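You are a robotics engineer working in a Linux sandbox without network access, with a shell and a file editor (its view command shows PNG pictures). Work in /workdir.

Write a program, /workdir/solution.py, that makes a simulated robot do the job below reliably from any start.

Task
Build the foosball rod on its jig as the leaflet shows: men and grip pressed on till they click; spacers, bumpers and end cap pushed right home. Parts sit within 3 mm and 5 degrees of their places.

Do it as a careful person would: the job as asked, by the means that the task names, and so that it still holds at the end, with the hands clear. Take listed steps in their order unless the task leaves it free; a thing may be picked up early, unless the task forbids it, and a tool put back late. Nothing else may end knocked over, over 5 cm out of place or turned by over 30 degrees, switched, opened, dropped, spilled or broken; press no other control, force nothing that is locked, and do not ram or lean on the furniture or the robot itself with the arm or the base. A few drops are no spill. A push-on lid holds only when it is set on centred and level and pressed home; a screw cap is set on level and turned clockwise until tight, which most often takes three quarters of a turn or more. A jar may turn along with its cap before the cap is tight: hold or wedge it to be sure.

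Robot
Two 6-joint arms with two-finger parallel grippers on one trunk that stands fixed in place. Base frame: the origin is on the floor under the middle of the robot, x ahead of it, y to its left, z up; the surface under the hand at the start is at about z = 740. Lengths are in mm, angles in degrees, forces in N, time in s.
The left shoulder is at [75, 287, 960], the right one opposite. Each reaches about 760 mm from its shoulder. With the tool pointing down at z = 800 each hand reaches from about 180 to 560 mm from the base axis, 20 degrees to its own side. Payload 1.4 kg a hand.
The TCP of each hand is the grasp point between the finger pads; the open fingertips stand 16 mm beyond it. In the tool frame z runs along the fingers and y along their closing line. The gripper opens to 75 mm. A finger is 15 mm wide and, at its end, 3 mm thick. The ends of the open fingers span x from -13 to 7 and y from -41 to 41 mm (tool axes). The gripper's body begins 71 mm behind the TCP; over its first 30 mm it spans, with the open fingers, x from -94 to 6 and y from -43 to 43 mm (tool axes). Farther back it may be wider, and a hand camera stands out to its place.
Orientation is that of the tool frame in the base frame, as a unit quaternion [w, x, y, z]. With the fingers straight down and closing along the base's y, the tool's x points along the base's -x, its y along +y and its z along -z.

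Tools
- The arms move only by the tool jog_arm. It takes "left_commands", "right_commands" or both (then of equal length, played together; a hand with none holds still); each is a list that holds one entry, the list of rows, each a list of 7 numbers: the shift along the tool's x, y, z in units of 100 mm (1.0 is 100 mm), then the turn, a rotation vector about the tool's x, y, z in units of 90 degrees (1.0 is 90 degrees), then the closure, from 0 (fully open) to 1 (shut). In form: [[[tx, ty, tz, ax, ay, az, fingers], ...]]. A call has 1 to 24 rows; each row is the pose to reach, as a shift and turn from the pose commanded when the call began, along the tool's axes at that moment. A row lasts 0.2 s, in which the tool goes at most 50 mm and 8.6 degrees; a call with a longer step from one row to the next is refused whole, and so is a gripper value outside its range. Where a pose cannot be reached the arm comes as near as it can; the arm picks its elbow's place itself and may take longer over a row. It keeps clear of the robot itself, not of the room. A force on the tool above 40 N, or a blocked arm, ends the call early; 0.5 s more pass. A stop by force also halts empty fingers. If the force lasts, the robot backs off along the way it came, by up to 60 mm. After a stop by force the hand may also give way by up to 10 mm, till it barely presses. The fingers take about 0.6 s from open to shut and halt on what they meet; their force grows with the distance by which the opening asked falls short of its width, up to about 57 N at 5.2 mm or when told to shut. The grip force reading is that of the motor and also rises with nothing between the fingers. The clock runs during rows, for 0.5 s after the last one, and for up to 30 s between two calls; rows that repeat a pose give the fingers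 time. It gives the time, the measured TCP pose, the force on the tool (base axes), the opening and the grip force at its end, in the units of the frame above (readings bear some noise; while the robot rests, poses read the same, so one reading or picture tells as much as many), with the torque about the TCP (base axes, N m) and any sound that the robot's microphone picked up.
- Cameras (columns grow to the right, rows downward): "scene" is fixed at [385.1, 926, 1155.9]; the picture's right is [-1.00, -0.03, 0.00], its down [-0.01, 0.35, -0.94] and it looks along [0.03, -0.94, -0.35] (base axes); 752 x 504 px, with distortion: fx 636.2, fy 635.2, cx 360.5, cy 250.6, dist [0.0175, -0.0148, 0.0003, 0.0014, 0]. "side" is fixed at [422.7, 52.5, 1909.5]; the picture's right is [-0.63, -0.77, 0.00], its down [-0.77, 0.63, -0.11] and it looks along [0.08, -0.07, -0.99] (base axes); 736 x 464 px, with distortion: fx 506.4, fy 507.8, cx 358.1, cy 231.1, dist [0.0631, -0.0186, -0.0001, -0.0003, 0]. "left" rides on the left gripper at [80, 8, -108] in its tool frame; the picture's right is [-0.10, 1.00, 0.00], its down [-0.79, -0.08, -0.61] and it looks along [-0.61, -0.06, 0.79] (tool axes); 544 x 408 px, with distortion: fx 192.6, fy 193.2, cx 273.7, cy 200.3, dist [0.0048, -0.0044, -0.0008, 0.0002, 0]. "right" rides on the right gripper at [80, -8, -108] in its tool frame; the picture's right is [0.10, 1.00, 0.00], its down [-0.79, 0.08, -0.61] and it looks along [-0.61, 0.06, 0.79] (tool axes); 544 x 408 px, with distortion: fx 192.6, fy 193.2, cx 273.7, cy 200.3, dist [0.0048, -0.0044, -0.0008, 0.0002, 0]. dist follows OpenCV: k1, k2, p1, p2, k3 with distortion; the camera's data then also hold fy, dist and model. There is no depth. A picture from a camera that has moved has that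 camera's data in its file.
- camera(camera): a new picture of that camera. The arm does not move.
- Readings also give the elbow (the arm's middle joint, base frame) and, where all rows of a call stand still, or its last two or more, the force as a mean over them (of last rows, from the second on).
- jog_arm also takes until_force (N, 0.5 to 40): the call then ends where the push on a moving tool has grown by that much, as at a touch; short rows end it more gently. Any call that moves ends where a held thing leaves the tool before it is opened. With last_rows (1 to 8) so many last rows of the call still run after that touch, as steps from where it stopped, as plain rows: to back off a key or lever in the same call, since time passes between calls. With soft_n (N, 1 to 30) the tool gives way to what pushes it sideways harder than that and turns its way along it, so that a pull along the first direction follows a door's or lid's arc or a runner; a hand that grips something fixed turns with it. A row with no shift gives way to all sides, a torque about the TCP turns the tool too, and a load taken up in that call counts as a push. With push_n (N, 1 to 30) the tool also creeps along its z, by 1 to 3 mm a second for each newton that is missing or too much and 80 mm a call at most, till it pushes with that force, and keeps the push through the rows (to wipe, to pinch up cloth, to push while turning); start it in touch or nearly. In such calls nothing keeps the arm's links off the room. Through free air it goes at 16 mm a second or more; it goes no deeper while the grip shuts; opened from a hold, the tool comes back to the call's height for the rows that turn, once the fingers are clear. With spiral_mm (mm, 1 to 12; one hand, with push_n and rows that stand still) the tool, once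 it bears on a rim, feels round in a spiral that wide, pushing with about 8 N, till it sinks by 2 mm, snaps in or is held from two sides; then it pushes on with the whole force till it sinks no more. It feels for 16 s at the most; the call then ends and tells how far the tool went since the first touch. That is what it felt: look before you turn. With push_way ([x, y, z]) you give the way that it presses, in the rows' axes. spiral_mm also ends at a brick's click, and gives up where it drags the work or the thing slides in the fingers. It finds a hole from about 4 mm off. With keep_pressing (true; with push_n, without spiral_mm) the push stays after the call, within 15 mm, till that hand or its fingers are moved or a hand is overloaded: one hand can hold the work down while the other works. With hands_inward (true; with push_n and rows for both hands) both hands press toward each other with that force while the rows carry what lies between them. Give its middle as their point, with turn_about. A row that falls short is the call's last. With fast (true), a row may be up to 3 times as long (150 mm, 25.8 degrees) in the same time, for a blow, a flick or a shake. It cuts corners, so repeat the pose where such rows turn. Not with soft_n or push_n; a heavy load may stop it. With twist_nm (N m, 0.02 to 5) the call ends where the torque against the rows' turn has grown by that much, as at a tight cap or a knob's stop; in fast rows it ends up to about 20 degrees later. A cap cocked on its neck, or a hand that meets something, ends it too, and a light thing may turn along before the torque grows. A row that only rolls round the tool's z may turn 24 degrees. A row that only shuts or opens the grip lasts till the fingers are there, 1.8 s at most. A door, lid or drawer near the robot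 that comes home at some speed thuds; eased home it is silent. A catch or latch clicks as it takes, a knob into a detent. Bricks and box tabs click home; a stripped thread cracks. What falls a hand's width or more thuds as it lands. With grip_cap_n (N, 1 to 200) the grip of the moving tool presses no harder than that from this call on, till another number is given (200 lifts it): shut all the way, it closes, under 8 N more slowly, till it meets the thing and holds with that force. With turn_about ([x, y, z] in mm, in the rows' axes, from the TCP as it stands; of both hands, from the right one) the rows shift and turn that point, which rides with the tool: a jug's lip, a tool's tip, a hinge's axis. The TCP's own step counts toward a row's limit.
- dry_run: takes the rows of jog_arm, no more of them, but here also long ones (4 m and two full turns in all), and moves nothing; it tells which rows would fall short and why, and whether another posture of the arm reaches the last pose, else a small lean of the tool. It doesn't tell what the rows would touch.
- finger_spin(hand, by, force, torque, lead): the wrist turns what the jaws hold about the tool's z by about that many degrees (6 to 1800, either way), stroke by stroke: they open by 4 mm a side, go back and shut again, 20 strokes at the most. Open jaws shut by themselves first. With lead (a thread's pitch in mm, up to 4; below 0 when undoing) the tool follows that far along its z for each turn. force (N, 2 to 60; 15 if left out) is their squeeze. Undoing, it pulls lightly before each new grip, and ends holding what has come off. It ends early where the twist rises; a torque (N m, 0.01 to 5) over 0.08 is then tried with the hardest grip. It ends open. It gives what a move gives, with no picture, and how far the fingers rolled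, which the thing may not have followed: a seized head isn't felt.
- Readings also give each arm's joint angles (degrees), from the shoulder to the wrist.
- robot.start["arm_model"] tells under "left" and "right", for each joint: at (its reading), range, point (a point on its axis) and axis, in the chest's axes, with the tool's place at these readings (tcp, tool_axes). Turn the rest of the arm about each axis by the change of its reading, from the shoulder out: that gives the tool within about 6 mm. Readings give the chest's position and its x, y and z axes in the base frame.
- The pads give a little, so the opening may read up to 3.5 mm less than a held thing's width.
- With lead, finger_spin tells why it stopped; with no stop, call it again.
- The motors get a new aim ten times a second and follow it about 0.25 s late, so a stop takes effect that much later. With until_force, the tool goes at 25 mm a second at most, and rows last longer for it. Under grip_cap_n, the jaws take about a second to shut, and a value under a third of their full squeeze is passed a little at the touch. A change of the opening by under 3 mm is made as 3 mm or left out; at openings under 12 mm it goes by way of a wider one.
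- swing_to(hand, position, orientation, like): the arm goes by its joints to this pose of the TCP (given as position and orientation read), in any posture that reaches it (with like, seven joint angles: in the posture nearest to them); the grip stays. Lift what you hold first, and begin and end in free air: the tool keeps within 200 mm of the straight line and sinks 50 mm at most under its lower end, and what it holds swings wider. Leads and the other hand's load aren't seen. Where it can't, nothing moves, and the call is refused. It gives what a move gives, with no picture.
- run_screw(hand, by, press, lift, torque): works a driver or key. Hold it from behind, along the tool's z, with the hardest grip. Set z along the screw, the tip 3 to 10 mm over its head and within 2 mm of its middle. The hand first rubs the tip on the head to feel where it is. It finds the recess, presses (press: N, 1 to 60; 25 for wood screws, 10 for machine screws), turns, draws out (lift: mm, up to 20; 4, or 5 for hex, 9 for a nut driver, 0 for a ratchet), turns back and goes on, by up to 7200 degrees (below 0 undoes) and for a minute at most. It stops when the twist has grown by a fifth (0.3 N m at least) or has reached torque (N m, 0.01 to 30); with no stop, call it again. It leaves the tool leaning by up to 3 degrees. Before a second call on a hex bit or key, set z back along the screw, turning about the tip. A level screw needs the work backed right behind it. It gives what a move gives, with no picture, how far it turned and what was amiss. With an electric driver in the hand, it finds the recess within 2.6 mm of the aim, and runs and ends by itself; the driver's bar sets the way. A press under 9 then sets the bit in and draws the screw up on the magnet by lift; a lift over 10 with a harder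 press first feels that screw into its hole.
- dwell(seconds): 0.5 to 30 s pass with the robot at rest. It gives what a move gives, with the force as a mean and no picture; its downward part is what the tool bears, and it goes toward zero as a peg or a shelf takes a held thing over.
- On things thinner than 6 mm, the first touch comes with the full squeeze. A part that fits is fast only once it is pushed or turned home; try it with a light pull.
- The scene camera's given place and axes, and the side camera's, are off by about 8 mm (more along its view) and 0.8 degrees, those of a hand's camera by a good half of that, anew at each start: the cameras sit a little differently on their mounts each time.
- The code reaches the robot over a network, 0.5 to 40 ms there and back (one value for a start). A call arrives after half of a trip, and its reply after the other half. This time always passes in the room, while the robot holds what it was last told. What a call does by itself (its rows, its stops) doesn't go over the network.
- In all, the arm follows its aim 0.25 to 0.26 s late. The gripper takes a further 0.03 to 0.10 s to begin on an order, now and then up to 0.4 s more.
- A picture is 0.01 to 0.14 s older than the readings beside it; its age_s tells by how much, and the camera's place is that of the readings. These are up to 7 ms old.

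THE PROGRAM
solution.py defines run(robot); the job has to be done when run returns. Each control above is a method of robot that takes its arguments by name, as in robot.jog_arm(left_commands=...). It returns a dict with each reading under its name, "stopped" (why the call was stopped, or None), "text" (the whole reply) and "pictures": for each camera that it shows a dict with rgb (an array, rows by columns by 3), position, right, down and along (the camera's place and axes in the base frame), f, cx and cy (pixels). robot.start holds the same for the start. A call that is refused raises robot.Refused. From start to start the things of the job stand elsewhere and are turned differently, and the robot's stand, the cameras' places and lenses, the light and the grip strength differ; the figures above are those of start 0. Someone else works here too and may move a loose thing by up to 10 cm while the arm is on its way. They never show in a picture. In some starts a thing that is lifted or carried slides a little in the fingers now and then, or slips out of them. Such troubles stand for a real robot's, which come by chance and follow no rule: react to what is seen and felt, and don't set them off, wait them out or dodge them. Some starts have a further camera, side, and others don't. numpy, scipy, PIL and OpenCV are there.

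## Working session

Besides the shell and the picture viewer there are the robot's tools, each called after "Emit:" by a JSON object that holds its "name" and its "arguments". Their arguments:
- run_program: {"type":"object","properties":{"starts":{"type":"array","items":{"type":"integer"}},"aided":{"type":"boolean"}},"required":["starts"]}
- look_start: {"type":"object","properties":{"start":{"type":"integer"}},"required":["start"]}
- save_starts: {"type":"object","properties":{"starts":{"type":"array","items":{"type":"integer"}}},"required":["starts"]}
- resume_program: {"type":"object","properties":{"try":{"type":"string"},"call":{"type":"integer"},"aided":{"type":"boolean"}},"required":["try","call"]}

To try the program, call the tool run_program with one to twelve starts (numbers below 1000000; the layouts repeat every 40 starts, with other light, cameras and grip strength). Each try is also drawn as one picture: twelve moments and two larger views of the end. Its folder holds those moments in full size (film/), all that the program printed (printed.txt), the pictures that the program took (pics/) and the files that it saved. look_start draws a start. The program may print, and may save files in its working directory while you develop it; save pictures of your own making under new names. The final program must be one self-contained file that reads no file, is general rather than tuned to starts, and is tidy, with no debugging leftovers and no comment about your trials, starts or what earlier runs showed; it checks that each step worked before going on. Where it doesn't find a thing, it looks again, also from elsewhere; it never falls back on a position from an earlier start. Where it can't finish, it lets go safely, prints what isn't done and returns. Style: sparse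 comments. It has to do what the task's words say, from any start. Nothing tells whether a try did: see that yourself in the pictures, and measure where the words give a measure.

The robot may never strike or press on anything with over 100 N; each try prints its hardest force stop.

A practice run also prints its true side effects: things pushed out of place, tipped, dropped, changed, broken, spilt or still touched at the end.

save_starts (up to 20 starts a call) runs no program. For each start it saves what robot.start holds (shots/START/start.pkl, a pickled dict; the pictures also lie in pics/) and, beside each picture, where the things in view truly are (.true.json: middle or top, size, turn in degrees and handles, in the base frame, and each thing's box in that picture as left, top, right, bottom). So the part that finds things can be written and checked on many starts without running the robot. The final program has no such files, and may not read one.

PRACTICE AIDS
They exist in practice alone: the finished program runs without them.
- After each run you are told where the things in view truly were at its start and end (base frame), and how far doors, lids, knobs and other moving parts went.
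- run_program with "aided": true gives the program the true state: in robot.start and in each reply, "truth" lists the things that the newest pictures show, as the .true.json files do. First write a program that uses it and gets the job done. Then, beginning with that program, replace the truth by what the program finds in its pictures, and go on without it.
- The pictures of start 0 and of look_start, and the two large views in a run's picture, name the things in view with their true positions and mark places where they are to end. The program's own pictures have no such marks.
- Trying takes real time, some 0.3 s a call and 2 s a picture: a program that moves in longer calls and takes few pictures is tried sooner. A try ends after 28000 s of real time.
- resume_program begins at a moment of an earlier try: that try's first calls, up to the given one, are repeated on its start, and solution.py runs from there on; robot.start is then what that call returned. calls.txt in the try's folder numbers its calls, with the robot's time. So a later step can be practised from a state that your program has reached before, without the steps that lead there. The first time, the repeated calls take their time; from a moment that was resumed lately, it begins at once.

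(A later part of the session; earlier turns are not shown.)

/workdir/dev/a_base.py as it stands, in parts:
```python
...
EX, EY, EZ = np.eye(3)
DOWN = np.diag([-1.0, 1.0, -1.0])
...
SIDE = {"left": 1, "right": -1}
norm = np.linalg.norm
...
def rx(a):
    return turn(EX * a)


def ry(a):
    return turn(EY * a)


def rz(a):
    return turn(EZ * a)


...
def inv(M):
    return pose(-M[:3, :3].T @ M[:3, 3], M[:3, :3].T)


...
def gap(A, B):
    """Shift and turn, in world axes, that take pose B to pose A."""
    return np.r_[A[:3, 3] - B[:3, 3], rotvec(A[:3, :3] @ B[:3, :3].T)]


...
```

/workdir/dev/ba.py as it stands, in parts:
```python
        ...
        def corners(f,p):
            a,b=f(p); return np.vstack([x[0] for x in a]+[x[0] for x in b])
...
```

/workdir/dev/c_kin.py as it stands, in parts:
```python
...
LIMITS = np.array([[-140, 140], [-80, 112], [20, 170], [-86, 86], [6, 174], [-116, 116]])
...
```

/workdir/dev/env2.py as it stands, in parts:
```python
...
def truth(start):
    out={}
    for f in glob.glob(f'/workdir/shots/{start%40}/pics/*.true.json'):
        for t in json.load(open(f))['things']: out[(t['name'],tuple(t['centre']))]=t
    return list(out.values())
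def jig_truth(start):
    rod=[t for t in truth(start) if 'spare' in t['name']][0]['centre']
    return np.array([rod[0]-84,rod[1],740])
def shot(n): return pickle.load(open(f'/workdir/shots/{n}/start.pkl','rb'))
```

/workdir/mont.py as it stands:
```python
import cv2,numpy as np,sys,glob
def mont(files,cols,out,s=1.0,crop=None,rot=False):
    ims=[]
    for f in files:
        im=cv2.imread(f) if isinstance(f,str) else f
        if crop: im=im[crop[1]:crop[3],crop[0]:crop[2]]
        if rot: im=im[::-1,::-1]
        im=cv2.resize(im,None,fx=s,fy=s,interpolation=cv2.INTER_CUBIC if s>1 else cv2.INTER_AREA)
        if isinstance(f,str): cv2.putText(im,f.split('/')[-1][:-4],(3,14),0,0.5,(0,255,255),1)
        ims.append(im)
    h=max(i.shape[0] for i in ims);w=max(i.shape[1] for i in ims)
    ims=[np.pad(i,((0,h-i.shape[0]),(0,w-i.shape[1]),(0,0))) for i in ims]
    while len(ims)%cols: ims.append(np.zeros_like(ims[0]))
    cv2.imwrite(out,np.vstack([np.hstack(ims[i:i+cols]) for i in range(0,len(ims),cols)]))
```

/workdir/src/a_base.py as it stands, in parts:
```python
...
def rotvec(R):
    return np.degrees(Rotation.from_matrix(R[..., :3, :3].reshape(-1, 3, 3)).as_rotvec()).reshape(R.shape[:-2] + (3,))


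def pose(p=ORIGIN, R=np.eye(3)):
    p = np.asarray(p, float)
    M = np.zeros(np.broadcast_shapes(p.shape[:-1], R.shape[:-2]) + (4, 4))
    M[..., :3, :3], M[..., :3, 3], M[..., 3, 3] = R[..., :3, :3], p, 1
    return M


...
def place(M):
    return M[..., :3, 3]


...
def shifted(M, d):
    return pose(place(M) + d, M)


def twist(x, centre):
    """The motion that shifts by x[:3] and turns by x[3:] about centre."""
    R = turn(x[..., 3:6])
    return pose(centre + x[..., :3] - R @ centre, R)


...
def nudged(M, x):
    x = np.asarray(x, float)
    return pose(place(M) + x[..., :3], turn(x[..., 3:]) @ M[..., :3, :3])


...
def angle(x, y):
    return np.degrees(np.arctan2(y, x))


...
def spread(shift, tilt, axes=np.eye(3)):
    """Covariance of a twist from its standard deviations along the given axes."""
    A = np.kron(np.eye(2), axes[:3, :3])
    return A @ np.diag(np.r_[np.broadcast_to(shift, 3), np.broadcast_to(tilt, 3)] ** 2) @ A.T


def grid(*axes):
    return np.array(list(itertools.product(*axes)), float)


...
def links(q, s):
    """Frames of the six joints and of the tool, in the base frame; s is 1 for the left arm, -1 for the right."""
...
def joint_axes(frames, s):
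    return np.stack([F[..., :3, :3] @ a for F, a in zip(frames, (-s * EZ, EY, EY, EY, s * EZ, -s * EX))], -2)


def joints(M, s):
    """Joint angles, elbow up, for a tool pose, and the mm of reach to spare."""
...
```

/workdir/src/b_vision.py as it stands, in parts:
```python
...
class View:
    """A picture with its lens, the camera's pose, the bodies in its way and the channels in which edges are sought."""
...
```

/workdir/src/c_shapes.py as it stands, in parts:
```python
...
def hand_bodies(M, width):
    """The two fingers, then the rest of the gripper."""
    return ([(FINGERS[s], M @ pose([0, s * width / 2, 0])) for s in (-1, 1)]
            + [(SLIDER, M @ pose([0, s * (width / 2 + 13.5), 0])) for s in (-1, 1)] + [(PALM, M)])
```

View /workdir/v/a.png

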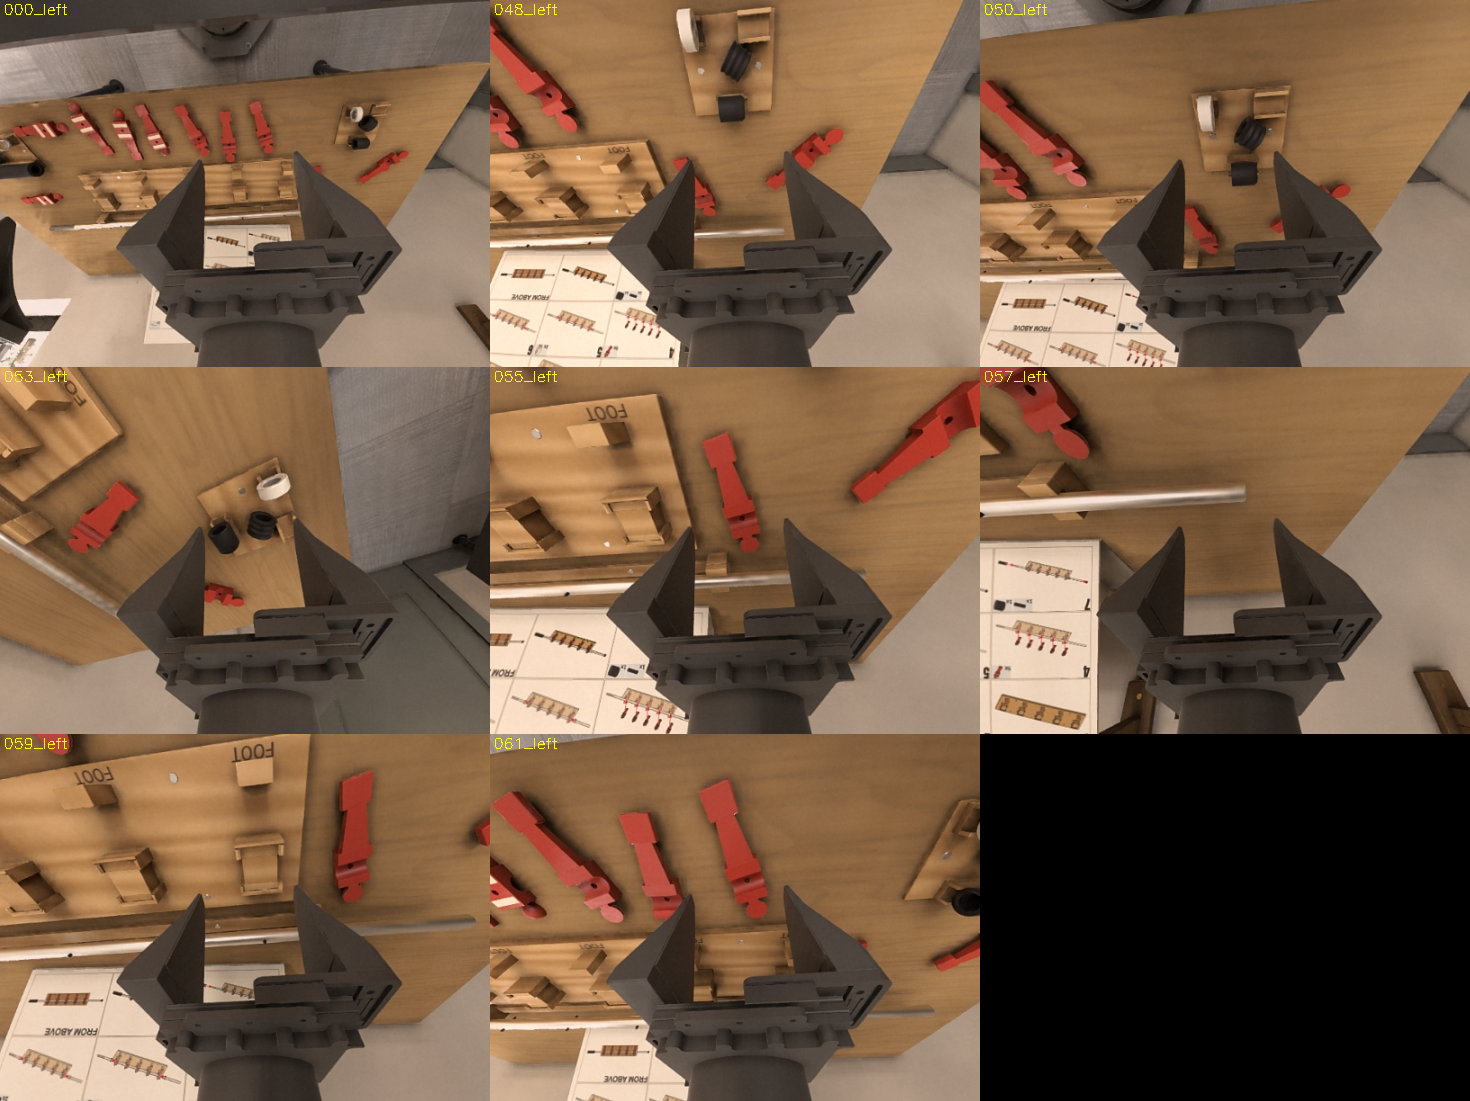

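```bash
cd /workdir/src && cat > d_arm.py <<'EOF'


# ---------------------------------------------------------------- one arm

# Base shift and tilt, joint offsets, joint sag, tool error, and the error that is left at this posture.
ARM_ERRORS = np.r_[25, 25, 15, 0.7, 0.7, 1.5, 1, 1, 1, 3, 3, 3, 0, 0.2, 0.3, 0.6, 0.3, 0.3,
                   1.2, 1.2, 1.2, 0.5, 0.5, 0.5, 0.9, 0.9, 0.9, 0.15, 0.15, 0.15]
DITHER = np.outer((1, 1, -0.7, -0.7, 0.4, 0.4, -0.2, -0.2, 0), (0.5, 0.8, 0.8, 0.8, 0.6, 0.5))


def between(A, B, count):
    """Poses on the straight way from A to B, without A."""
    return nudged(A, np.outer(np.arange(1, count + 1) / count, gap(B, A)))


class Arm:
    """Moves a hand in the jig's frame, through a model of its readings' errors that pictures keep up to date."""

    def __init__(self, robot, name):
        self.robot, self.name, self.s = robot, name, SIDE[name]
        self.base, self.errors, self.cov = np.eye(4), np.zeros(30), np.diag(ARM_ERRORS ** 2)
        self.read(robot.start)
        self.aim, self.seen_at = self.reading, self.q
        self.opening, self.held = self.width, None
        self.told_mount = inv(self.reading) @ View(robot.start["pictures"][name]).pose
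        self.mount, self.mount_cov = self.told_mount, spread(4, 0.45)

    def read(self, reply):
        w, *xyz = reply[self.name + "_orientation"]
        self.reading = pose(reply[self.name + "_position"], Rotation.from_quat([*xyz, w]).as_matrix())
        self.width = reply[self.name + "_gripper_width"]
        self.force = self.base[:3, :3] @ reply.get(self.name + "_mean force", reply[self.name + "_ft_force"])

    @property
    def q(self):
        return joints(self.reading, self.s)[0]

    @property
    def tool(self):
        return self.model(self.q, self.errors)

    def sag(self, q):
        """The lever of the hand's weight about each joint."""
        frames = links(q, self.s)
        levers = carry(frames[-1], [-40, 0, -90])[..., None, :] - np.stack([place(F) for F in frames[:6]], -2)
        return (np.cross(EZ, levers) * joint_axes(frames, self.s)).sum(-1) / 150

    def ends(self, x):
        return self.base @ twist(x[..., :6], np.array([60, 300 * self.s, 960])), twist(x[..., 18:24], ORIGIN)

    def model(self, q, x):
        base, tip = self.ends(x)
        return nudged(base @ links(q + x[..., 6:12] + x[..., 12:18] * self.sag(q), self.s)[-1] @ tip, x[..., 24:])

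    def solve(self, M):
        """The joint readings at which the tool is truly at M, and the reach to spare."""
        base, tip = self.ends(self.errors)
        q, spare = joints(inv(base) @ nudged(M, -self.errors[24:]) @ inv(tip), self.s)
        q = q - self.errors[6:12]
        return q - self.errors[12:18] * self.sag(q), spare

    def strain(self, M):
        """A cost that grows near the arm's limits and is infinite beyond them."""
        q, spare = self.solve(M)
        room = np.minimum(q - LIMITS[:, 0], LIMITS[:, 1] - q).min(-1)
        return np.where((room > 0) & (spare > 4), 4 / (spare + 1e-3) + 1 / (room + 1), np.inf)

    # -------- sight

    def view(self):
        view = View(self.robot.camera(camera=self.name)["pictures"][self.name])
        self.reading = view.pose @ inv(self.told_mount)
        return view

    def find_fingers(self, view, width):
        view.pose, bodies = self.mount, hand_bodies(np.eye(4), width)
        fit = Fit([view], bodies[:2], ORIGIN, self.mount_cov, bodies[2:])
        if fit.score > 0.35:
            self.mount, self.mount_cov = inv(fit.move) @ self.mount, fit.cov + spread(0.3, 0.05)

    def pose_view(self, view, q, width):
        tool = self.model(q, self.errors)
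        view.pose, view.hand = tool @ self.mount, hand_bodies(tool, width)
        return tool

    def locate(self, view, q, width, landmarks, others):
        """Corrects the model by how the landmarks lie in a picture taken at the joint readings q."""
        keep = np.r_[np.ones(24), np.full(6, 0.9 * np.exp(-norm(q - self.seen_at) / 25))]
        self.errors, self.seen_at = self.errors * keep, q
        self.cov = self.cov * np.outer(keep, keep) + np.diag(ARM_ERRORS ** 2 * (1 - keep ** 2))
        tool = self.pose_view(view, q, width)
        H = gap(tool, self.model(q, self.errors + np.eye(30) * 0.01)).T / 0.01
        S = H @ self.cov @ H.T
        fit = Fit([view], landmarks, place(tool), S * 1.5, riders=others)
        if fit.score > 0.3:
            gain = self.cov @ H.T @ np.linalg.inv(S)
            for _ in range(3):
                self.errors = self.errors + gain @ gap(self.model(q, self.errors), inv(fit.move) @ tool)
            self.cov = self.cov - gain @ (S - fit.cov / 1.5) @ gain.T
            self.pose_view(view, q, width)
        return fit

    # -------- motion

    def jog(self, aims, opening=None, **options):
        """Plays poses, in the readings' own frame, as rows. Returns the last reply."""
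        if opening is not None:
            self.opening = opening
        rows, last = [], self.aim
        for M in aims:
            step = gap(M, last)
            rows += list(between(last, M, int(max(norm(step[:3]) / 48, norm(step[3:]) / 8.3)) + 1))
            last = M
        for i in range(0, len(rows), 20):
            steps = inv(self.aim) @ np.array(rows[i:i + 20])
            table = np.c_[place(steps) / 100, rotvec(steps) / 90, np.full(len(steps), np.clip(1 - self.opening / 75, 0, 1))]
            reply = self.robot.jog_arm(**{self.name + "_commands": [table.tolist()]}, **options)
            self.read(reply)
            self.aim = self.aim @ steps[-1]
            if reply["stopped"]:
                self.aim = self.reading
                break
        return reply

    def aims(self, poses, wobble=0):
        return links(np.clip(self.solve(np.array(poses))[0] + wobble, *(LIMITS + [-2, 2]).T), self.s)[-1]

    def follow(self, poses, **options):
        return self.jog(self.aims(poses), **options)

    def slide(self, M, step=12, **options):
        """Goes straight to M from where the hand was last sent."""
        here = self.model(joints(self.aim, self.s)[0], self.errors)
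        d = gap(M, here)
        return self.follow([*between(here, M, int(max(norm(d[:3]) / step, norm(d[3:]) / 6)) + 1), M], **options)

    def settle(self, M, within, tries=5):
        """Edges the hand on against its friction till it is within so many mm of M along each axis."""
        for _ in range(tries):
            miss = gap(M, self.tool)
            if norm(miss[:3] / within) < 1 and norm(miss[3:]) < 0.8:
                return True
            self.jog([links(joints(self.aim, self.s)[0] + 0.7 * (self.solve(M)[0] - self.q), self.s)[-1]])
        return False

    def grip(self, opening, **options):
        return self.jog([self.aim], opening, **options)
EOF
cat > e_plan.py <<'EOF'


# ---------------------------------------------------------------- room for the hand

def skin(corners, step):
    """Points on the faces of an axis-parallel box."""
    low, high = corners.min(0), corners.max(0)
    points = grid(*(np.linspace(a, b, int((b - a) / step) + 2) for a, b in zip(low, high)))
    return points[((points == low) | (points == high)).any(1)]


def finger_points(width):
    points = []
    for z in (16, 13, 9, 4, -2, -9, -17, -27, -38, -48):
        back, thick = (np.interp(-z, -SECTIONS[:, 0], SECTIONS[:, k]) for k in (1, 2))
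        for share in np.linspace(0, 1, 5 if z > 0 else 6):
            outer = thick * (1 - 0.5 * share * (z < 0))
            points += [(7 + share * (back - 7), s * (width / 2 + y), z) for s in (-1, 1) for y in (0, outer)]
    return np.array(points)


def body_points(width):
    wide = max(43, width / 2 + 27)
    return np.r_[skin(box(-94, 7, -wide, wide, -101, -62), 22), skin(box(68, 94, -20, 20, -122, -95), 14),
                 skin(box(-80, -8, -35, 35, -200, -120), 45)]


class Relief:
    """The heights of what stands on the table, on a millimetre grid, with the leaflet as a slope behind the jig."""

    CORNER = np.array([-400, -760])

    def __init__(self, bodies):
        self.top, self.maps = np.zeros((1520, 760), np.float32), {}
        for p in sorted((carry(M, p) for shape, M in bodies for p in shape.parts), key=lambda p: p[:, 2].max()):
            outline = cv2.convexHull(np.round((p[:, :2] - self.CORNER) * 8).astype(np.int32))
            cv2.fillConvexPoly(self.top, outline, float(p[:, 2].max()), shift=3)
        self.top[360:-360] = np.maximum(self.top[360:-360], np.clip((np.arange(760) + self.CORNER[0] - 145) * 2.2, 0, 330))

    def clearance(self, points, margin):
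        """How far the lowest of the points is over whatever lies within margin mm of it."""
        if margin not in self.maps:
            form = cv2.MORPH_ELLIPSE if margin < 5 else cv2.MORPH_RECT
            self.maps[margin] = cv2.dilate(self.top, cv2.getStructuringElement(form, (2 * margin + 1,) * 2))
        x, y = (np.clip(points[..., k] - self.CORNER[k] + 0.5, 0, self.top.shape[1 - k] - 1).astype(np.int32) for k in (0, 1))
        return (points[..., 2] - self.maps[margin][y, x]).min(-1)

    def crowding(self, tools, width):
        """A cost that grows as the hand at each pose nears other things and is infinite where it would hit them."""
        fingers, body = carry(tools, finger_points(width)), carry(tools, body_points(width))
        return (np.where((self.clearance(fingers, 0) < -0.5) | (self.clearance(body, 8) < 4), np.inf, 0)
                + 0.8 * (self.clearance(fingers, 2) < -0.5) + 0.2 * (self.clearance(fingers, 4) < -0.5))


def tool_at(tip, lean, yaw=0):
    """Tool poses with the middle of the fingertips at tip, leaning away from the camera and then turned."""
    return pose(tip, rz(yaw) @ ry(-np.asarray(lean, float)) @ DOWN) @ pose([-0.4, 0, -16])


class Grasps:
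    """Ways to hold a thing: tool poses in its frame, their costs, and how wide to open for them."""

    def __init__(self, tools, costs, opening):
        self.tools, self.costs, self.opening = tools, costs, opening

    def at(self, arm, poses, relief, opening=None):
        """The cost of each grasp, as a last axis, on the thing at each of the poses."""
        tools = poses[..., None, :, :] @ self.tools
        cost = arm.strain(tools)
        for extra in (lambda t: arm.strain(shifted(t, EZ * 45)), lambda t: relief.crowding(t, opening or self.opening)):
            good = np.isfinite(cost)
            if good.any():
                cost[good] += extra(tools[good])
        return cost


def shell_grasps(kind):
    """Across the torso; those that suit the nest have the camera over the foot and keep the fingers off walls and rod."""
    lean, yaw = grid((-20, -10, 0, 10, 20, 28, 35, 41, 46, 50), (0, 180)).T
    rise = 6.6 * np.abs(sin(lean))
    if kind == "plain":
        x, z = -1 + 0 * lean, -12.5 + rise
    else:
        x, z = np.where(yaw == 0, np.interp(lean, (0, 35, 50), (-16.5, -9.5, -9)), -4), 2.5 + rise
    grasps = Grasps(tool_at(np.c_[x, 0 * x, z], lean, yaw), np.abs(lean - 22) / 100, 44)
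    grasps.final = (yaw == 0) & (lean >= (10 if kind == "striped" else 0))
    return grasps
EOF
cd ../dev && cat > u2.py <<'EOF'
exec(open('/workdir/dev/env2.py').read())
class R: pass
def setup(n):
    r=R(); r.start=shot(n); o=jig_truth(n)
    arms=[Arm(r,h) for h in SIDE]
    for a in arms: a.base=pose(-o)
    things=[]
    for t in truth(n):
        c=np.array(t['centre'])-o
        if 'shell' in t['name']:
            k=t['name'].split()[0]; M=pose(c*[1,1,0],rz(t['yaw']+90))@pose([17.8,0,14*(k=='plain')]); things.append([k,M])
        elif 'spare' not in t['name']: things.append(['bumper',pose(c)])
    things.append(['grip',pose([-121,-395,30.6],rx(90))])
    return arms,things
if __name__=='__main__':
  G={k:shell_grasps(k) for k in ('plain','striped')}
  for n in range(40):
    arms,things=setup(n); t0=time.time()
    out=f'{n:2d} {jig_truth(n)[:2]}'
    goals=pose(np.c_[0*NESTS,NESTS,0*NESTS+AXIS])
    rel=Relief([])
    gc={(k,a.name):np.where(G[k].final,G[k].at(a,goals,rel),np.inf) for k in G for a in arms}
    out+=' '+' '.join(''.join(a.name[0] for a in arms if np.isfinite(gc['striped',a.name][j]).any()) or '-' for j in range(5))+' :'
    for i,(k,M) in enumerate(things):
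        if k not in G: continue
        rel=Relief([(JIG,np.eye(4)),(ROD,ROD_REST)]+[(SHAPES[k2],M2) for j,(k2,M2) in enumerate(things) if j!=i])
        cs={a.name:G[k].at(a,M,rel) for a in arms}
        direct=sum(any(np.isfinite(cs[h]+gc[k,h][j]).any() for h in cs) for j in range(5))
        if any(np.isfinite(c).any() for c in cs.values()): out+=f' {k[0]}{direct}'
        else:
            free=any(np.isfinite(G[k].at(a,M,Relief([]))).any() for a in arms)
            out+=f" [{k[0]} {'blocked' if free else 'far'} {place(M)[:2].round()} {angle(*M[:2,0]):.0f}]"
    print(out,'%.1f'%(time.time()-t0))
EOF
python3 u2.py
```

```text
 0 [595. -30.] r r lr lr l : p0 p5 p3 p5 p5 s5 s5 s5 s4 s0 0.3
 1 [545. 120.] lr lr lr l l : p0 p4 p0 p0 p5 s5 s5 s5 s5 s0 0.2
 2 [595. -80.] r r lr lr l : p0 p5 p0 p5 p5 s5 s4 s4 s4 s0 0.2
 3 [645. -30.] r r lr l l : p0 p2 p0 p5 p5 s5 s0 [s blocked [-217. -388.] 101] [s far [  12. -423.] 69] s3 0.2
 4 [495. -80.] r r lr lr lr : p5 p5 p3 p5 p5 s5 s5 s4 s4 s0 0.2
 5 [595.  20.] r r lr l l : p3 p3 p5 p5 p5 s5 s0 s5 s3 s0 0.2
 6 [645. -30.] r r lr l l : [p far [-12. 495.] -54] p0 p3 p5 p5 s5 s0 s0 s3 [s blocked [-222. -376.] 98] 0.2
 7 [645. -30.] r r lr l l : p0 p0 p0 p5 p5 s5 s5 s3 s3 [s far [  18. -434.] -94] 0.2
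 8 [545. 120.] lr lr lr l l : p0 p3 p5 p5 p5 s5 s5 s1 s0 s0 0.2
 9 [645. -80.] r r r lr l : p2 p5 p2 [p far [ -5. 431.] 79] p5 s5 s0 s4 s4 s0 0.2
10 [645.  70.] r r l l l : p2 p3 p0 p5 p5 s0 s0 s5 s5 s2 0.2
11 [545.  20.] r lr lr l l : p0 p0 p0 p5 p5 s5 s5 s5 s3 s0 0.2
12 [545. -80.] r r lr lr l : p3 p3 p3 p5 p5 s5 s4 s4 s4 s0 0.2
13 [595. -30.] r r lr lr l : p2 p0 p2 p5 p5 s5 s5 s4 s0 s2 0.2
14 [545. 120.] lr lr lr l l : p5 p4 p5 p5 p5 s5 s5 s0 s5 s5 0.2
15 [595. -30.] r r lr lr l : p0 p5 p0 p2 p5 s5 s0 s0 [s far [  20. -411.] -90] s4 0.2
16 [595.  20.] r r lr l l : p3 p0 p5 p5 p5 s5 s5 s5 s3 s3 0.2
17 [645. -80.] r r r lr l : p2 p2 p0 p1 p5 s5 s4 s0 s0 s0 0.2
18 [645. -80.] r r r lr l : [p far [ 40. 336.] 111] p0 p2 p5 [p far [110.   4.] -90] s0 s4 s4 [s far [ -24. -373.] 59] s3 0.2
19 [645. -30.] r r lr l l : p2 p0 [p blocked [-108.  209.] -96] p5 p5 s5 s5 s0 [s blocked [  -6. -394.] -62] s3 0.3
20 [595.  70.] r lr lr l l : p0 p4 p4 p0 p5 s5 s5 [s far [ -14. -453.] 78] s5 s2 0.2
21 [595. -30.] r r lr lr l : p3 p3 p5 p5 p5 s5 s5 s5 s0 s2 0.2
22 [595. 120.] r lr l l l : p4 p0 p4 p4 p5 s5 s0 s5 s5 s0 0.2
23 [495.  20.] r lr lr lr l : p0 p4 p3 p5 p3 s5 s3 s5 s3 s0 0.2
24 [545.  20.] r lr lr l l : p0 p4 p5 p5 p5 s5 s5 s0 s0 s0 0.2
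25 [495.  20.] r lr lr lr l : p0 p4 p5 p5 p5 s5 s0 s0 s5 s4 0.2
26 [495.  70.] r lr lr l l : p4 p4 p4 p5 p0 s5 s5 s5 s5 s3 0.2
27 [545.  20.] r lr lr l l : [p blocked [-59. 409.] -133] p0 p3 p5 p0 s5 s5 s5 s0 s5 0.2
28 [495. -80.] r r lr lr lr : p3 p1 p5 p5 p5 s5 s0 s0 s0 s4 0.2
29 [645. 120.] r lr l l l : [p blocked [-20. 483.] 37] p0 p4 p4 p5 s5 s5 s5 s0 s0 0.2
30 [545.  70.] r lr lr l l : p4 p4 p5 p5 p5 s5 s0 s3 s5 s3 0.2
31 [545. -80.] r r lr lr l : p3 p0 p3 p5 p5 s5 s0 s4 s0 s4 0.2
32 [645. -80.] r r r lr l : p0 [p far [ 31. 481.] 99] p0 p5 p5 s5 s4 s4 s4 s0 0.2
33 [695. -80.] r r r l l : p0 p4 p0 p4 p4 s3 s3 s0 [s far [  10. -385.] 80] s3 0.2
34 [545. -30.] r r lr lr l : p3 p3 p5 p5 p5 s5 s0 s0 s4 s4 0.2
35 [595.  20.] r r lr l l : p3 p3 p2 p5 p5 s5 s5 s5 s0 s3 0.2
36 [595. -80.] r r lr lr l : p3 p1 p0 p0 p5 s5 s5 s4 s0 s0 0.2
37 [595.  20.] r r lr l l : p3 p3 p2 p5 p0 s5 s5 s5 s3 s0 0.2
38 [595. -30.] r r lr lr l : p5 [p far [ 17. 433.] 107] p5 p5 [p blocked [-110.  268.] -102] s0 s5 s4 s0 s0 0.2
39 [545.  70.] r lr lr l l : p4 p0 p4 p4 p5 s0 s5 s5 s5 s3 0.2
```

```bash
cd /workdir/dev && cat > u3.py <<'EOF'
exec(open('/workdir/dev/env2.py').read())
import u2
ims=[]
for n in (3,6,18,19,27,29,33,38):
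    arms,things=u2.setup(n)
    rel=Relief([(JIG,np.eye(4)),(ROD,ROD_REST)]+[(SHAPES[k],M) for k,M in things])
    im=np.clip(rel.top*5+(rel.top>0)*60,0,255).astype(np.uint8).T[::-1,::-1][170:620,120:-120].copy()
    cv2.putText(im,str(n)+' '+str(jig_truth(n)[:2]),(5,440),0,1,255,2)
    ims.append(cv2.cvtColor(im,cv2.COLOR_GRAY2BGR))
mont(ims,2,'/workdir/v/a.png',0.6)
print(list(shot(18)['pictures']))
for t in truth(18): print(t['name'],t['centre'],t['yaw'],t['tilt'])
EOF
python3 u3.py
```

```text
['scene', 'right', 'left', 'side']
plain man shell [691.0, 239.0, 748.0] 21.0 2
plain man shell [535.0, 441.0, 747.0] 50.0 0
plain man shell [475.0, 182.0, 747.0] -137.0 0
plain man shell [494.0, 9.0, 747.0] -91.0 0
plain man shell [755.0, -58.0, 747.0] 180.0 0
spare foosball rod [729.0, -80.0, 770.0] 0.0 90
spacer ring [460.0, 285.0, 769.0] 180.0 90
rod bumper [500.0, 319.0, 758.0] -1.0 90
rod end cap [524.0, 315.0, 768.0] -41.0 90
spacer ring [460.0, -445.0, 769.0] 0.0 90
rod bumper [463.0, -468.0, 761.0] -91.0 40
striped man shell [484.0, -96.0, 747.0] 103.0 0
striped man shell [497.0, -171.0, 747.0] -79.0 0
striped man shell [462.0, -257.0, 747.0] -114.0 0
striped man shell [612.0, -468.0, 747.0] -31.0 0
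striped man shell [444.0, -386.0, 747.0] 156.0 0
```

View /workdir/v/a.png

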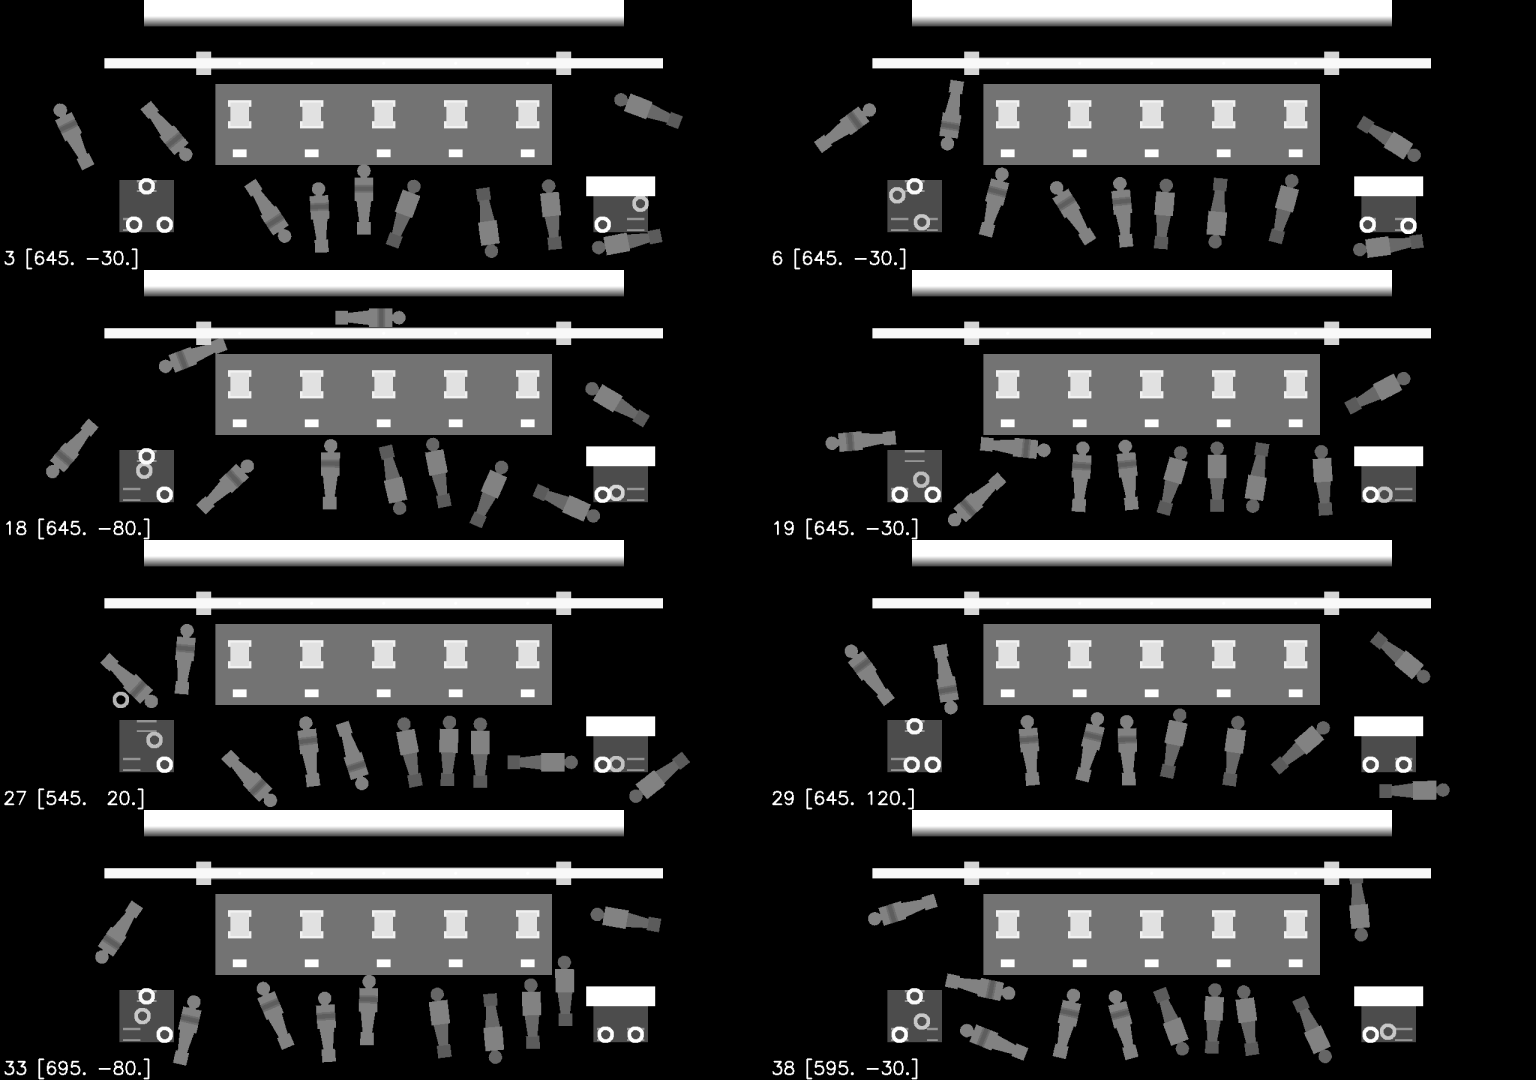

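View /workdir/shots/18/pics/000_scene.png

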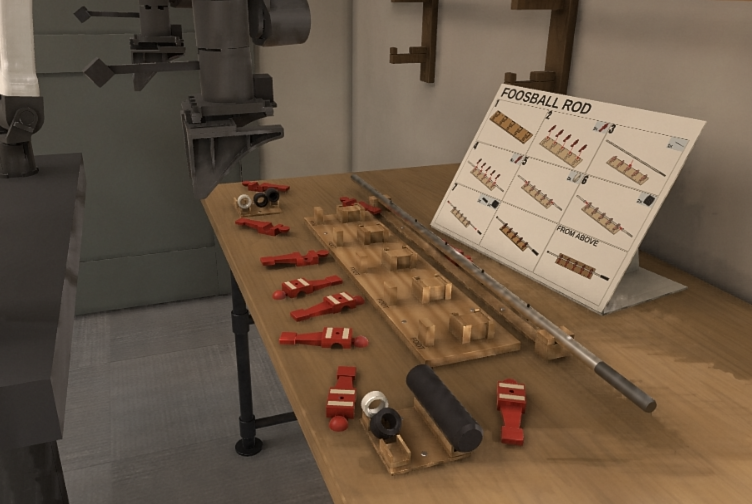

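```bash
cd /workdir/dev && cat > u4.py <<'EOF'
exec(open('/workdir/dev/env2.py').read())
import u2
def rich(kind):
    out=[]
    for x,w in ((-1,30),(-38,19),(-66,21.6)):
        for skew in (0,20,35,50,60):
            lean,yaw,sg,tilt=grid((-20,0,15,28,38,46,52),(0,180),(-1,1),(-12,0,12)).T
            op=min(75,(w+16*sin(skew))/cos(skew)+10)
            z=(-12.5 if kind=='plain' else 1.5)+6.6*np.abs(sin(lean))+op/2*np.abs(sin(tilt))*.8
            T=pose(np.c_[x+0*z,0*z,z],rz(yaw+sg*skew)@rx(tilt)@ry(-lean)@DOWN)@pose([-.4,0,-16])
            for t in (0,12):
                m=np.abs(tilt)==t
                out.append((x,skew,t,Grasps(T[m],0,op)))
    return out
G={k:shell_grasps(k) for k in ('plain','striped')}; RG={k:rich(k) for k in G}
for n in range(40):
    arms,things=u2.setup(n)
    for i,(k,M) in enumerate(things):
        if k not in G: continue
        rel=Relief([(JIG,np.eye(4)),(ROD,ROD_REST)]+[(SHAPES[k2],M2) for j,(k2,M2) in enumerate(things) if j!=i])
        if any(np.isfinite(G[k].at(a,M,rel)).any() for a in arms): continue
        ok=[(x,s,t) for x,s,t,g in RG[k] if any(np.isfinite(g.at(a,M,rel)).any() for a in arms)]
        print(n,k,place(M)[:2].round(),round(angle(*M[:2,0])),sorted(ok,key=lambda o:o[1]+o[2]*2)[:7])
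EOF
python3 u4.py
```

```text
3 striped [-217. -388.] 101 [(-66, 0, 0), (-66, 20, 0), (-1, 0, 12), (-66, 0, 12), (-66, 35, 0), (-1, 20, 12), (-66, 20, 12)]
3 striped [  12. -423.] 69 [(-1, 35, 0), (-38, 35, 0), (-66, 35, 0), (-1, 20, 12), (-38, 20, 12), (-66, 20, 12), (-1, 50, 0)]
6 plain [-12. 495.] -54 [(-1, 20, 0), (-38, 20, 0), (-66, 20, 0), (-1, 0, 12), (-38, 0, 12), (-66, 0, 12), (-1, 35, 0)]
6 striped [-222. -376.] 98 [(-1, 0, 0), (-38, 0, 0), (-1, 20, 0), (-38, 20, 0), (-1, 0, 12), (-38, 0, 12), (-38, 35, 0)]
7 striped [  18. -434.] -94 [(-1, 35, 0), (-1, 20, 12), (-38, 20, 12), (-66, 20, 12), (-38, 50, 0), (-1, 35, 12), (-38, 35, 12)]
9 plain [ -5. 431.] 79 [(-1, 20, 0), (-38, 20, 0), (-66, 20, 0), (-1, 0, 12), (-38, 0, 12), (-66, 0, 12), (-1, 35, 0)]
15 striped [  20. -411.] -90 [(-1, 20, 0), (-38, 20, 0), (-66, 20, 0), (-1, 0, 12), (-38, 0, 12), (-66, 0, 12), (-1, 35, 0)]
18 plain [ 40. 336.] 111 [(-1, 20, 0), (-1, 0, 12), (-1, 35, 0), (-1, 20, 12), (-1, 50, 0), (-1, 35, 12), (-38, 35, 12)]
18 plain [110.   4.] -90 []
18 striped [ -24. -373.] 59 [(-38, 20, 0), (-1, 0, 12), (-38, 0, 12), (-66, 0, 12), (-1, 35, 0), (-38, 35, 0), (-66, 35, 0)]
19 plain [-108.  209.] -96 [(-38, 0, 0), (-1, 0, 12), (-38, 0, 12), (-66, 35, 0), (-1, 20, 12), (-38, 20, 12), (-66, 20, 12)]
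19 striped [  -6. -394.] -62 [(-38, 0, 0), (-66, 0, 0), (-1, 20, 0), (-38, 20, 0), (-66, 20, 0), (-1, 0, 12), (-38, 0, 12)]
20 striped [ -14. -453.] 78 [(-1, 20, 0), (-38, 20, 0), (-66, 20, 0), (-1, 0, 12), (-38, 0, 12), (-66, 0, 12), (-1, 35, 0)]
27 plain [-59. 409.] -133 [(-38, 0, 0), (-66, 0, 0), (-1, 20, 0), (-38, 20, 0), (-66, 20, 0), (-38, 0, 12), (-66, 0, 12)]
29 plain [-20. 483.] 37 [(-38, 0, 0), (-66, 0, 0), (-1, 20, 0), (-38, 20, 0), (-66, 20, 0), (-38, 0, 12), (-66, 0, 12)]
32 plain [ 31. 481.] 99 [(-38, 20, 12), (-66, 20, 12), (-1, 50, 0), (-38, 50, 0), (-66, 50, 0), (-1, 35, 12), (-38, 35, 12)]
33 striped [  10. -385.] 80 [(-66, 60, 12)]
38 plain [ 17. 433.] 107 [(-1, 20, 0), (-38, 20, 0), (-66, 20, 0), (-1, 0, 12), (-38, 0, 12), (-66, 0, 12), (-1, 35, 0)]
38 plain [-110.  268.] -102 [(-1, 0, 0), (-38, 0, 0), (-66, 0, 0), (-38, 20, 0), (-66, 20, 0), (-1, 0, 12), (-38, 0, 12)]
```

```bash
cd /workdir/dev && cat > u5.py <<'EOF'
exec(open('/workdir/dev/env2.py').read())
M=pose([561.5,440.9,756.5],ry(-35)@DOWN); q=joints(M,1)[0]; fr=links(q,1); ax=joint_axes(fr,1)
J=np.c_[np.cross(ax,place(M)-np.array([place(F) for F in fr[:6]]))/1000,ax].T
C=pose([560,440,737],ry(-35)@DOWN); dq=np.radians(joints(C,1)[0]-q)
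print(q,np.degrees(dq)); print('tau',-J.T@[-5.44,-1.29,8.92,0,0,0],'kp',-J.T@[-5.44,-1.29,8.92,0,0,0]/dq)
for kp in ([80,80,80,10,10,10],[80,80,80,40,10,10],[80,80,80,40,15,15]):
    print(kp,-np.linalg.solve(J.T,dq*kp)); print(np.linalg.inv(J@np.diag(1/np.array(kp))@J.T)[:3,:3]/1000); print((J@np.diag(1/np.array(kp))@J.T)[:3,:3]*1000)
EOF
python3 u5.py; grep -n "stopped in row" -A6 /workdir/runs/007_start24/printed.txt | head -20; tail -c 1200 /workdir/runs/007_start24/printed.txt; head -c 1500 /workdir/runs/007_start24/calls.txt
```

```text
[-17.68  49.66  90.98   5.65  79.97 -14.63] [ 0.05  2.4   0.77 -3.18  0.03  0.04]
tau [ 0.12  3.33  0.58 -0.37  0.12 -0.06] kp [137.49  79.56  43.2    6.71 247.42 -77.27]
[80, 80, 80, 10, 10, 10] [-2.02 -0.19  9.59 -0.14  1.06 -0.12]
[[ 3.58  1.09 -0.33]
 [ 1.09  0.79 -0.1 ]
 [-0.33 -0.1   0.51]]
[[6.99 0.56 4.68]
 [0.56 6.59 1.23]
 [4.68 1.23 5.23]]
[80, 80, 80, 40, 10, 10] [ 2.69  2.03 13.97 -0.96  4.2  -0.57]
[[ 3.82  1.2  -0.11]
 [ 1.2   0.85  0.01]
 [-0.11  0.01  0.72]]
[[ 3.6  -0.52  3.13]
 [-0.52  6.25  0.74]
 [ 3.13  0.74  4.51]]
[80, 80, 80, 40, 15, 15] [ 2.68  2.04 13.97 -0.96  4.2  -0.57]
[[ 3.82  1.19 -0.11]
 [ 1.19  0.87  0.01]
 [-0.11  0.01  0.72]]
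[[ 3.55 -0.3   3.11]
 [-0.3   5.32  0.82]
 [ 3.11  0.82  4.51]]
54:stopped in row 11 (left hand): the force on the tool changed by as much as was asked; the commanded pose now lies on the row's line, 
55-[-1.4 -1.2 -7.  -0.1  0.6 -0. ]
0 [561.6 440.8 757.4] [-1.44, -0.04, 3.56] None
755 [561.6 440.5 757.5] [-0.73, -0.65, 0.95] None
760 [561.2 441.  757.9] [0.22, -0.36, -0.32] None
765 [559.4 439.4 761.2] [0.46, 0.16, -0.62] None
770 [558.9 439.7 765.8] [0.61, -0.23, -0.47] None
[560.4 439.5 757.8] time: 202.4
left_position: [560.4, 439.5, 757.8]
left_orientation: [0.302, 0.0, 0.953, 0.0]
left_ft_force: [0.6, 0.1, 0.0]
left_torque: [-0.04, -0.03, 0.0]
left_gripper_width: 0.0
left_gripper_force: 38.0
left_joint angles: [-17.6, 49.2, 0.0, 91.6, 5.4, 80.0, -14.5]
left_elbow: [269.9, 366.1, 1132.8]
right_position: [314.4, -105.8, 970.1]
right_orientation: [-0.005, -0.002, 1.0, 0.0]
right_ft_force: [-0.3, 0.1, 0.3]
right_torque: [-0.01, -0.01, 0.01]
right_gripper_width: 75.1
right_gripper_force: 0.1
right_joint angles: [32.9, 19.0, 0.0, 84.7, 76.8, 89.7, 32.7]
right_elbow: [148.9, -242.1, 1209.9]
left joints allow a turn about the tool's z of: [100.0, -130.0]
chest position: [0.1, 0.2, 960.0]
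chest axes: [[1.0, 0.0, 0.0], [0.0, 1.0, 0.0], [0.0, 0.0, 1.0]]
stopped in row 11 (left hand): the force on the tool changed by as much as was asked; the commanded pose now lies on the row's line, 
[-1.4 -1.2 -7.  -0.1  0.6 -0. ]
1 4.6 s jog_arm
2 5.3 s jog_arm
3 6.1 s jog_arm
4 6.8 s jog_arm
5 7.5 s jog_arm
6 9.7 s jog_arm
7 11.9 s jog_arm
8 14.3 s jog_arm
9 16.0 s jog_arm
10 16.7 s jog_arm
11 17.6 s jog_arm
12 18.3 s jog_arm
13 19.1 s jog_arm
14 19.8 s jog_arm
15 20.5 s jog_arm
16 22.7 s jog_arm
17 24.8 s jog_arm
18 27.2 s jog_arm
19 28.9 s jog_arm
20 29.6 s jog_arm
21 30.4 s jog_arm
22 31.1 s jog_arm
23 31.9 s jog_arm
24 32.6 s jog_arm
25 33.3 s jog_arm
26 35.5 s jog_arm
27 37.6 s jog_arm
28 40.0 s jog_arm
29 41.7 s jog_arm
30 42.4 s jog_arm
31 43.2 s jog_arm
32 43.9 s jog_arm
33 44.7 s jog_arm
34 45.4 s jog_arm
35 46.2 s jog_arm
36 48.4 s jog_arm
37 50.5 s jog_arm
38 52.9 s jog_arm
39 54.6 s jog_arm
40 55.3 s jog_arm
41 56.1 s jog_arm
42 56.8 s jog_arm
43 57.6 s jog_arm
44 58.3 s jog_arm
45 59.0 s jog_arm
46 61.2 s jog_arm
47 63.3 s jog_arm
48 65.7 s jog_arm
49 67.4 s jog_arm
50 68.2 s jog_arm
51 68.9 s jog_arm
52 69.6 s jog_arm
53 70.4 s jog_arm
54 71.1 s jog_arm
55 71.8 s jog_arm
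56 74.0 s jog_arm
57 76.1 s jog_arm
58 78.5 s jog_arm
59 80.2 s jog_arm
60 81.0 s jog_arm
61 81.7 s jog_arm
62 82.4 s jog_arm
63 83.2 s jog_arm
64 83.9 s jog_arm
65 88.6 s jog_arm
66 89.3 s jog_arm
67 90.0 s jog_arm
68 90.8 s jog_arm
69 91.5 s jog_arm
70 93.7 s jog_arm
71 95.8 s jog_arm
72 98.1 s jog_arm
73 99.9 s jog_arm
74 100.6 s jog_arm
75 101.4 s jog_arm
76 102.1 s jog_arm
77 102.8 s jog_arm
78 103.6 s jog_arm
79 104.3 s jog_arm
80 106.5 s jog_arm
81 108.7 s jog_arm
82 111.0 s jog_arm
83 112.8 s jog_arm
84 113.5 s 
```

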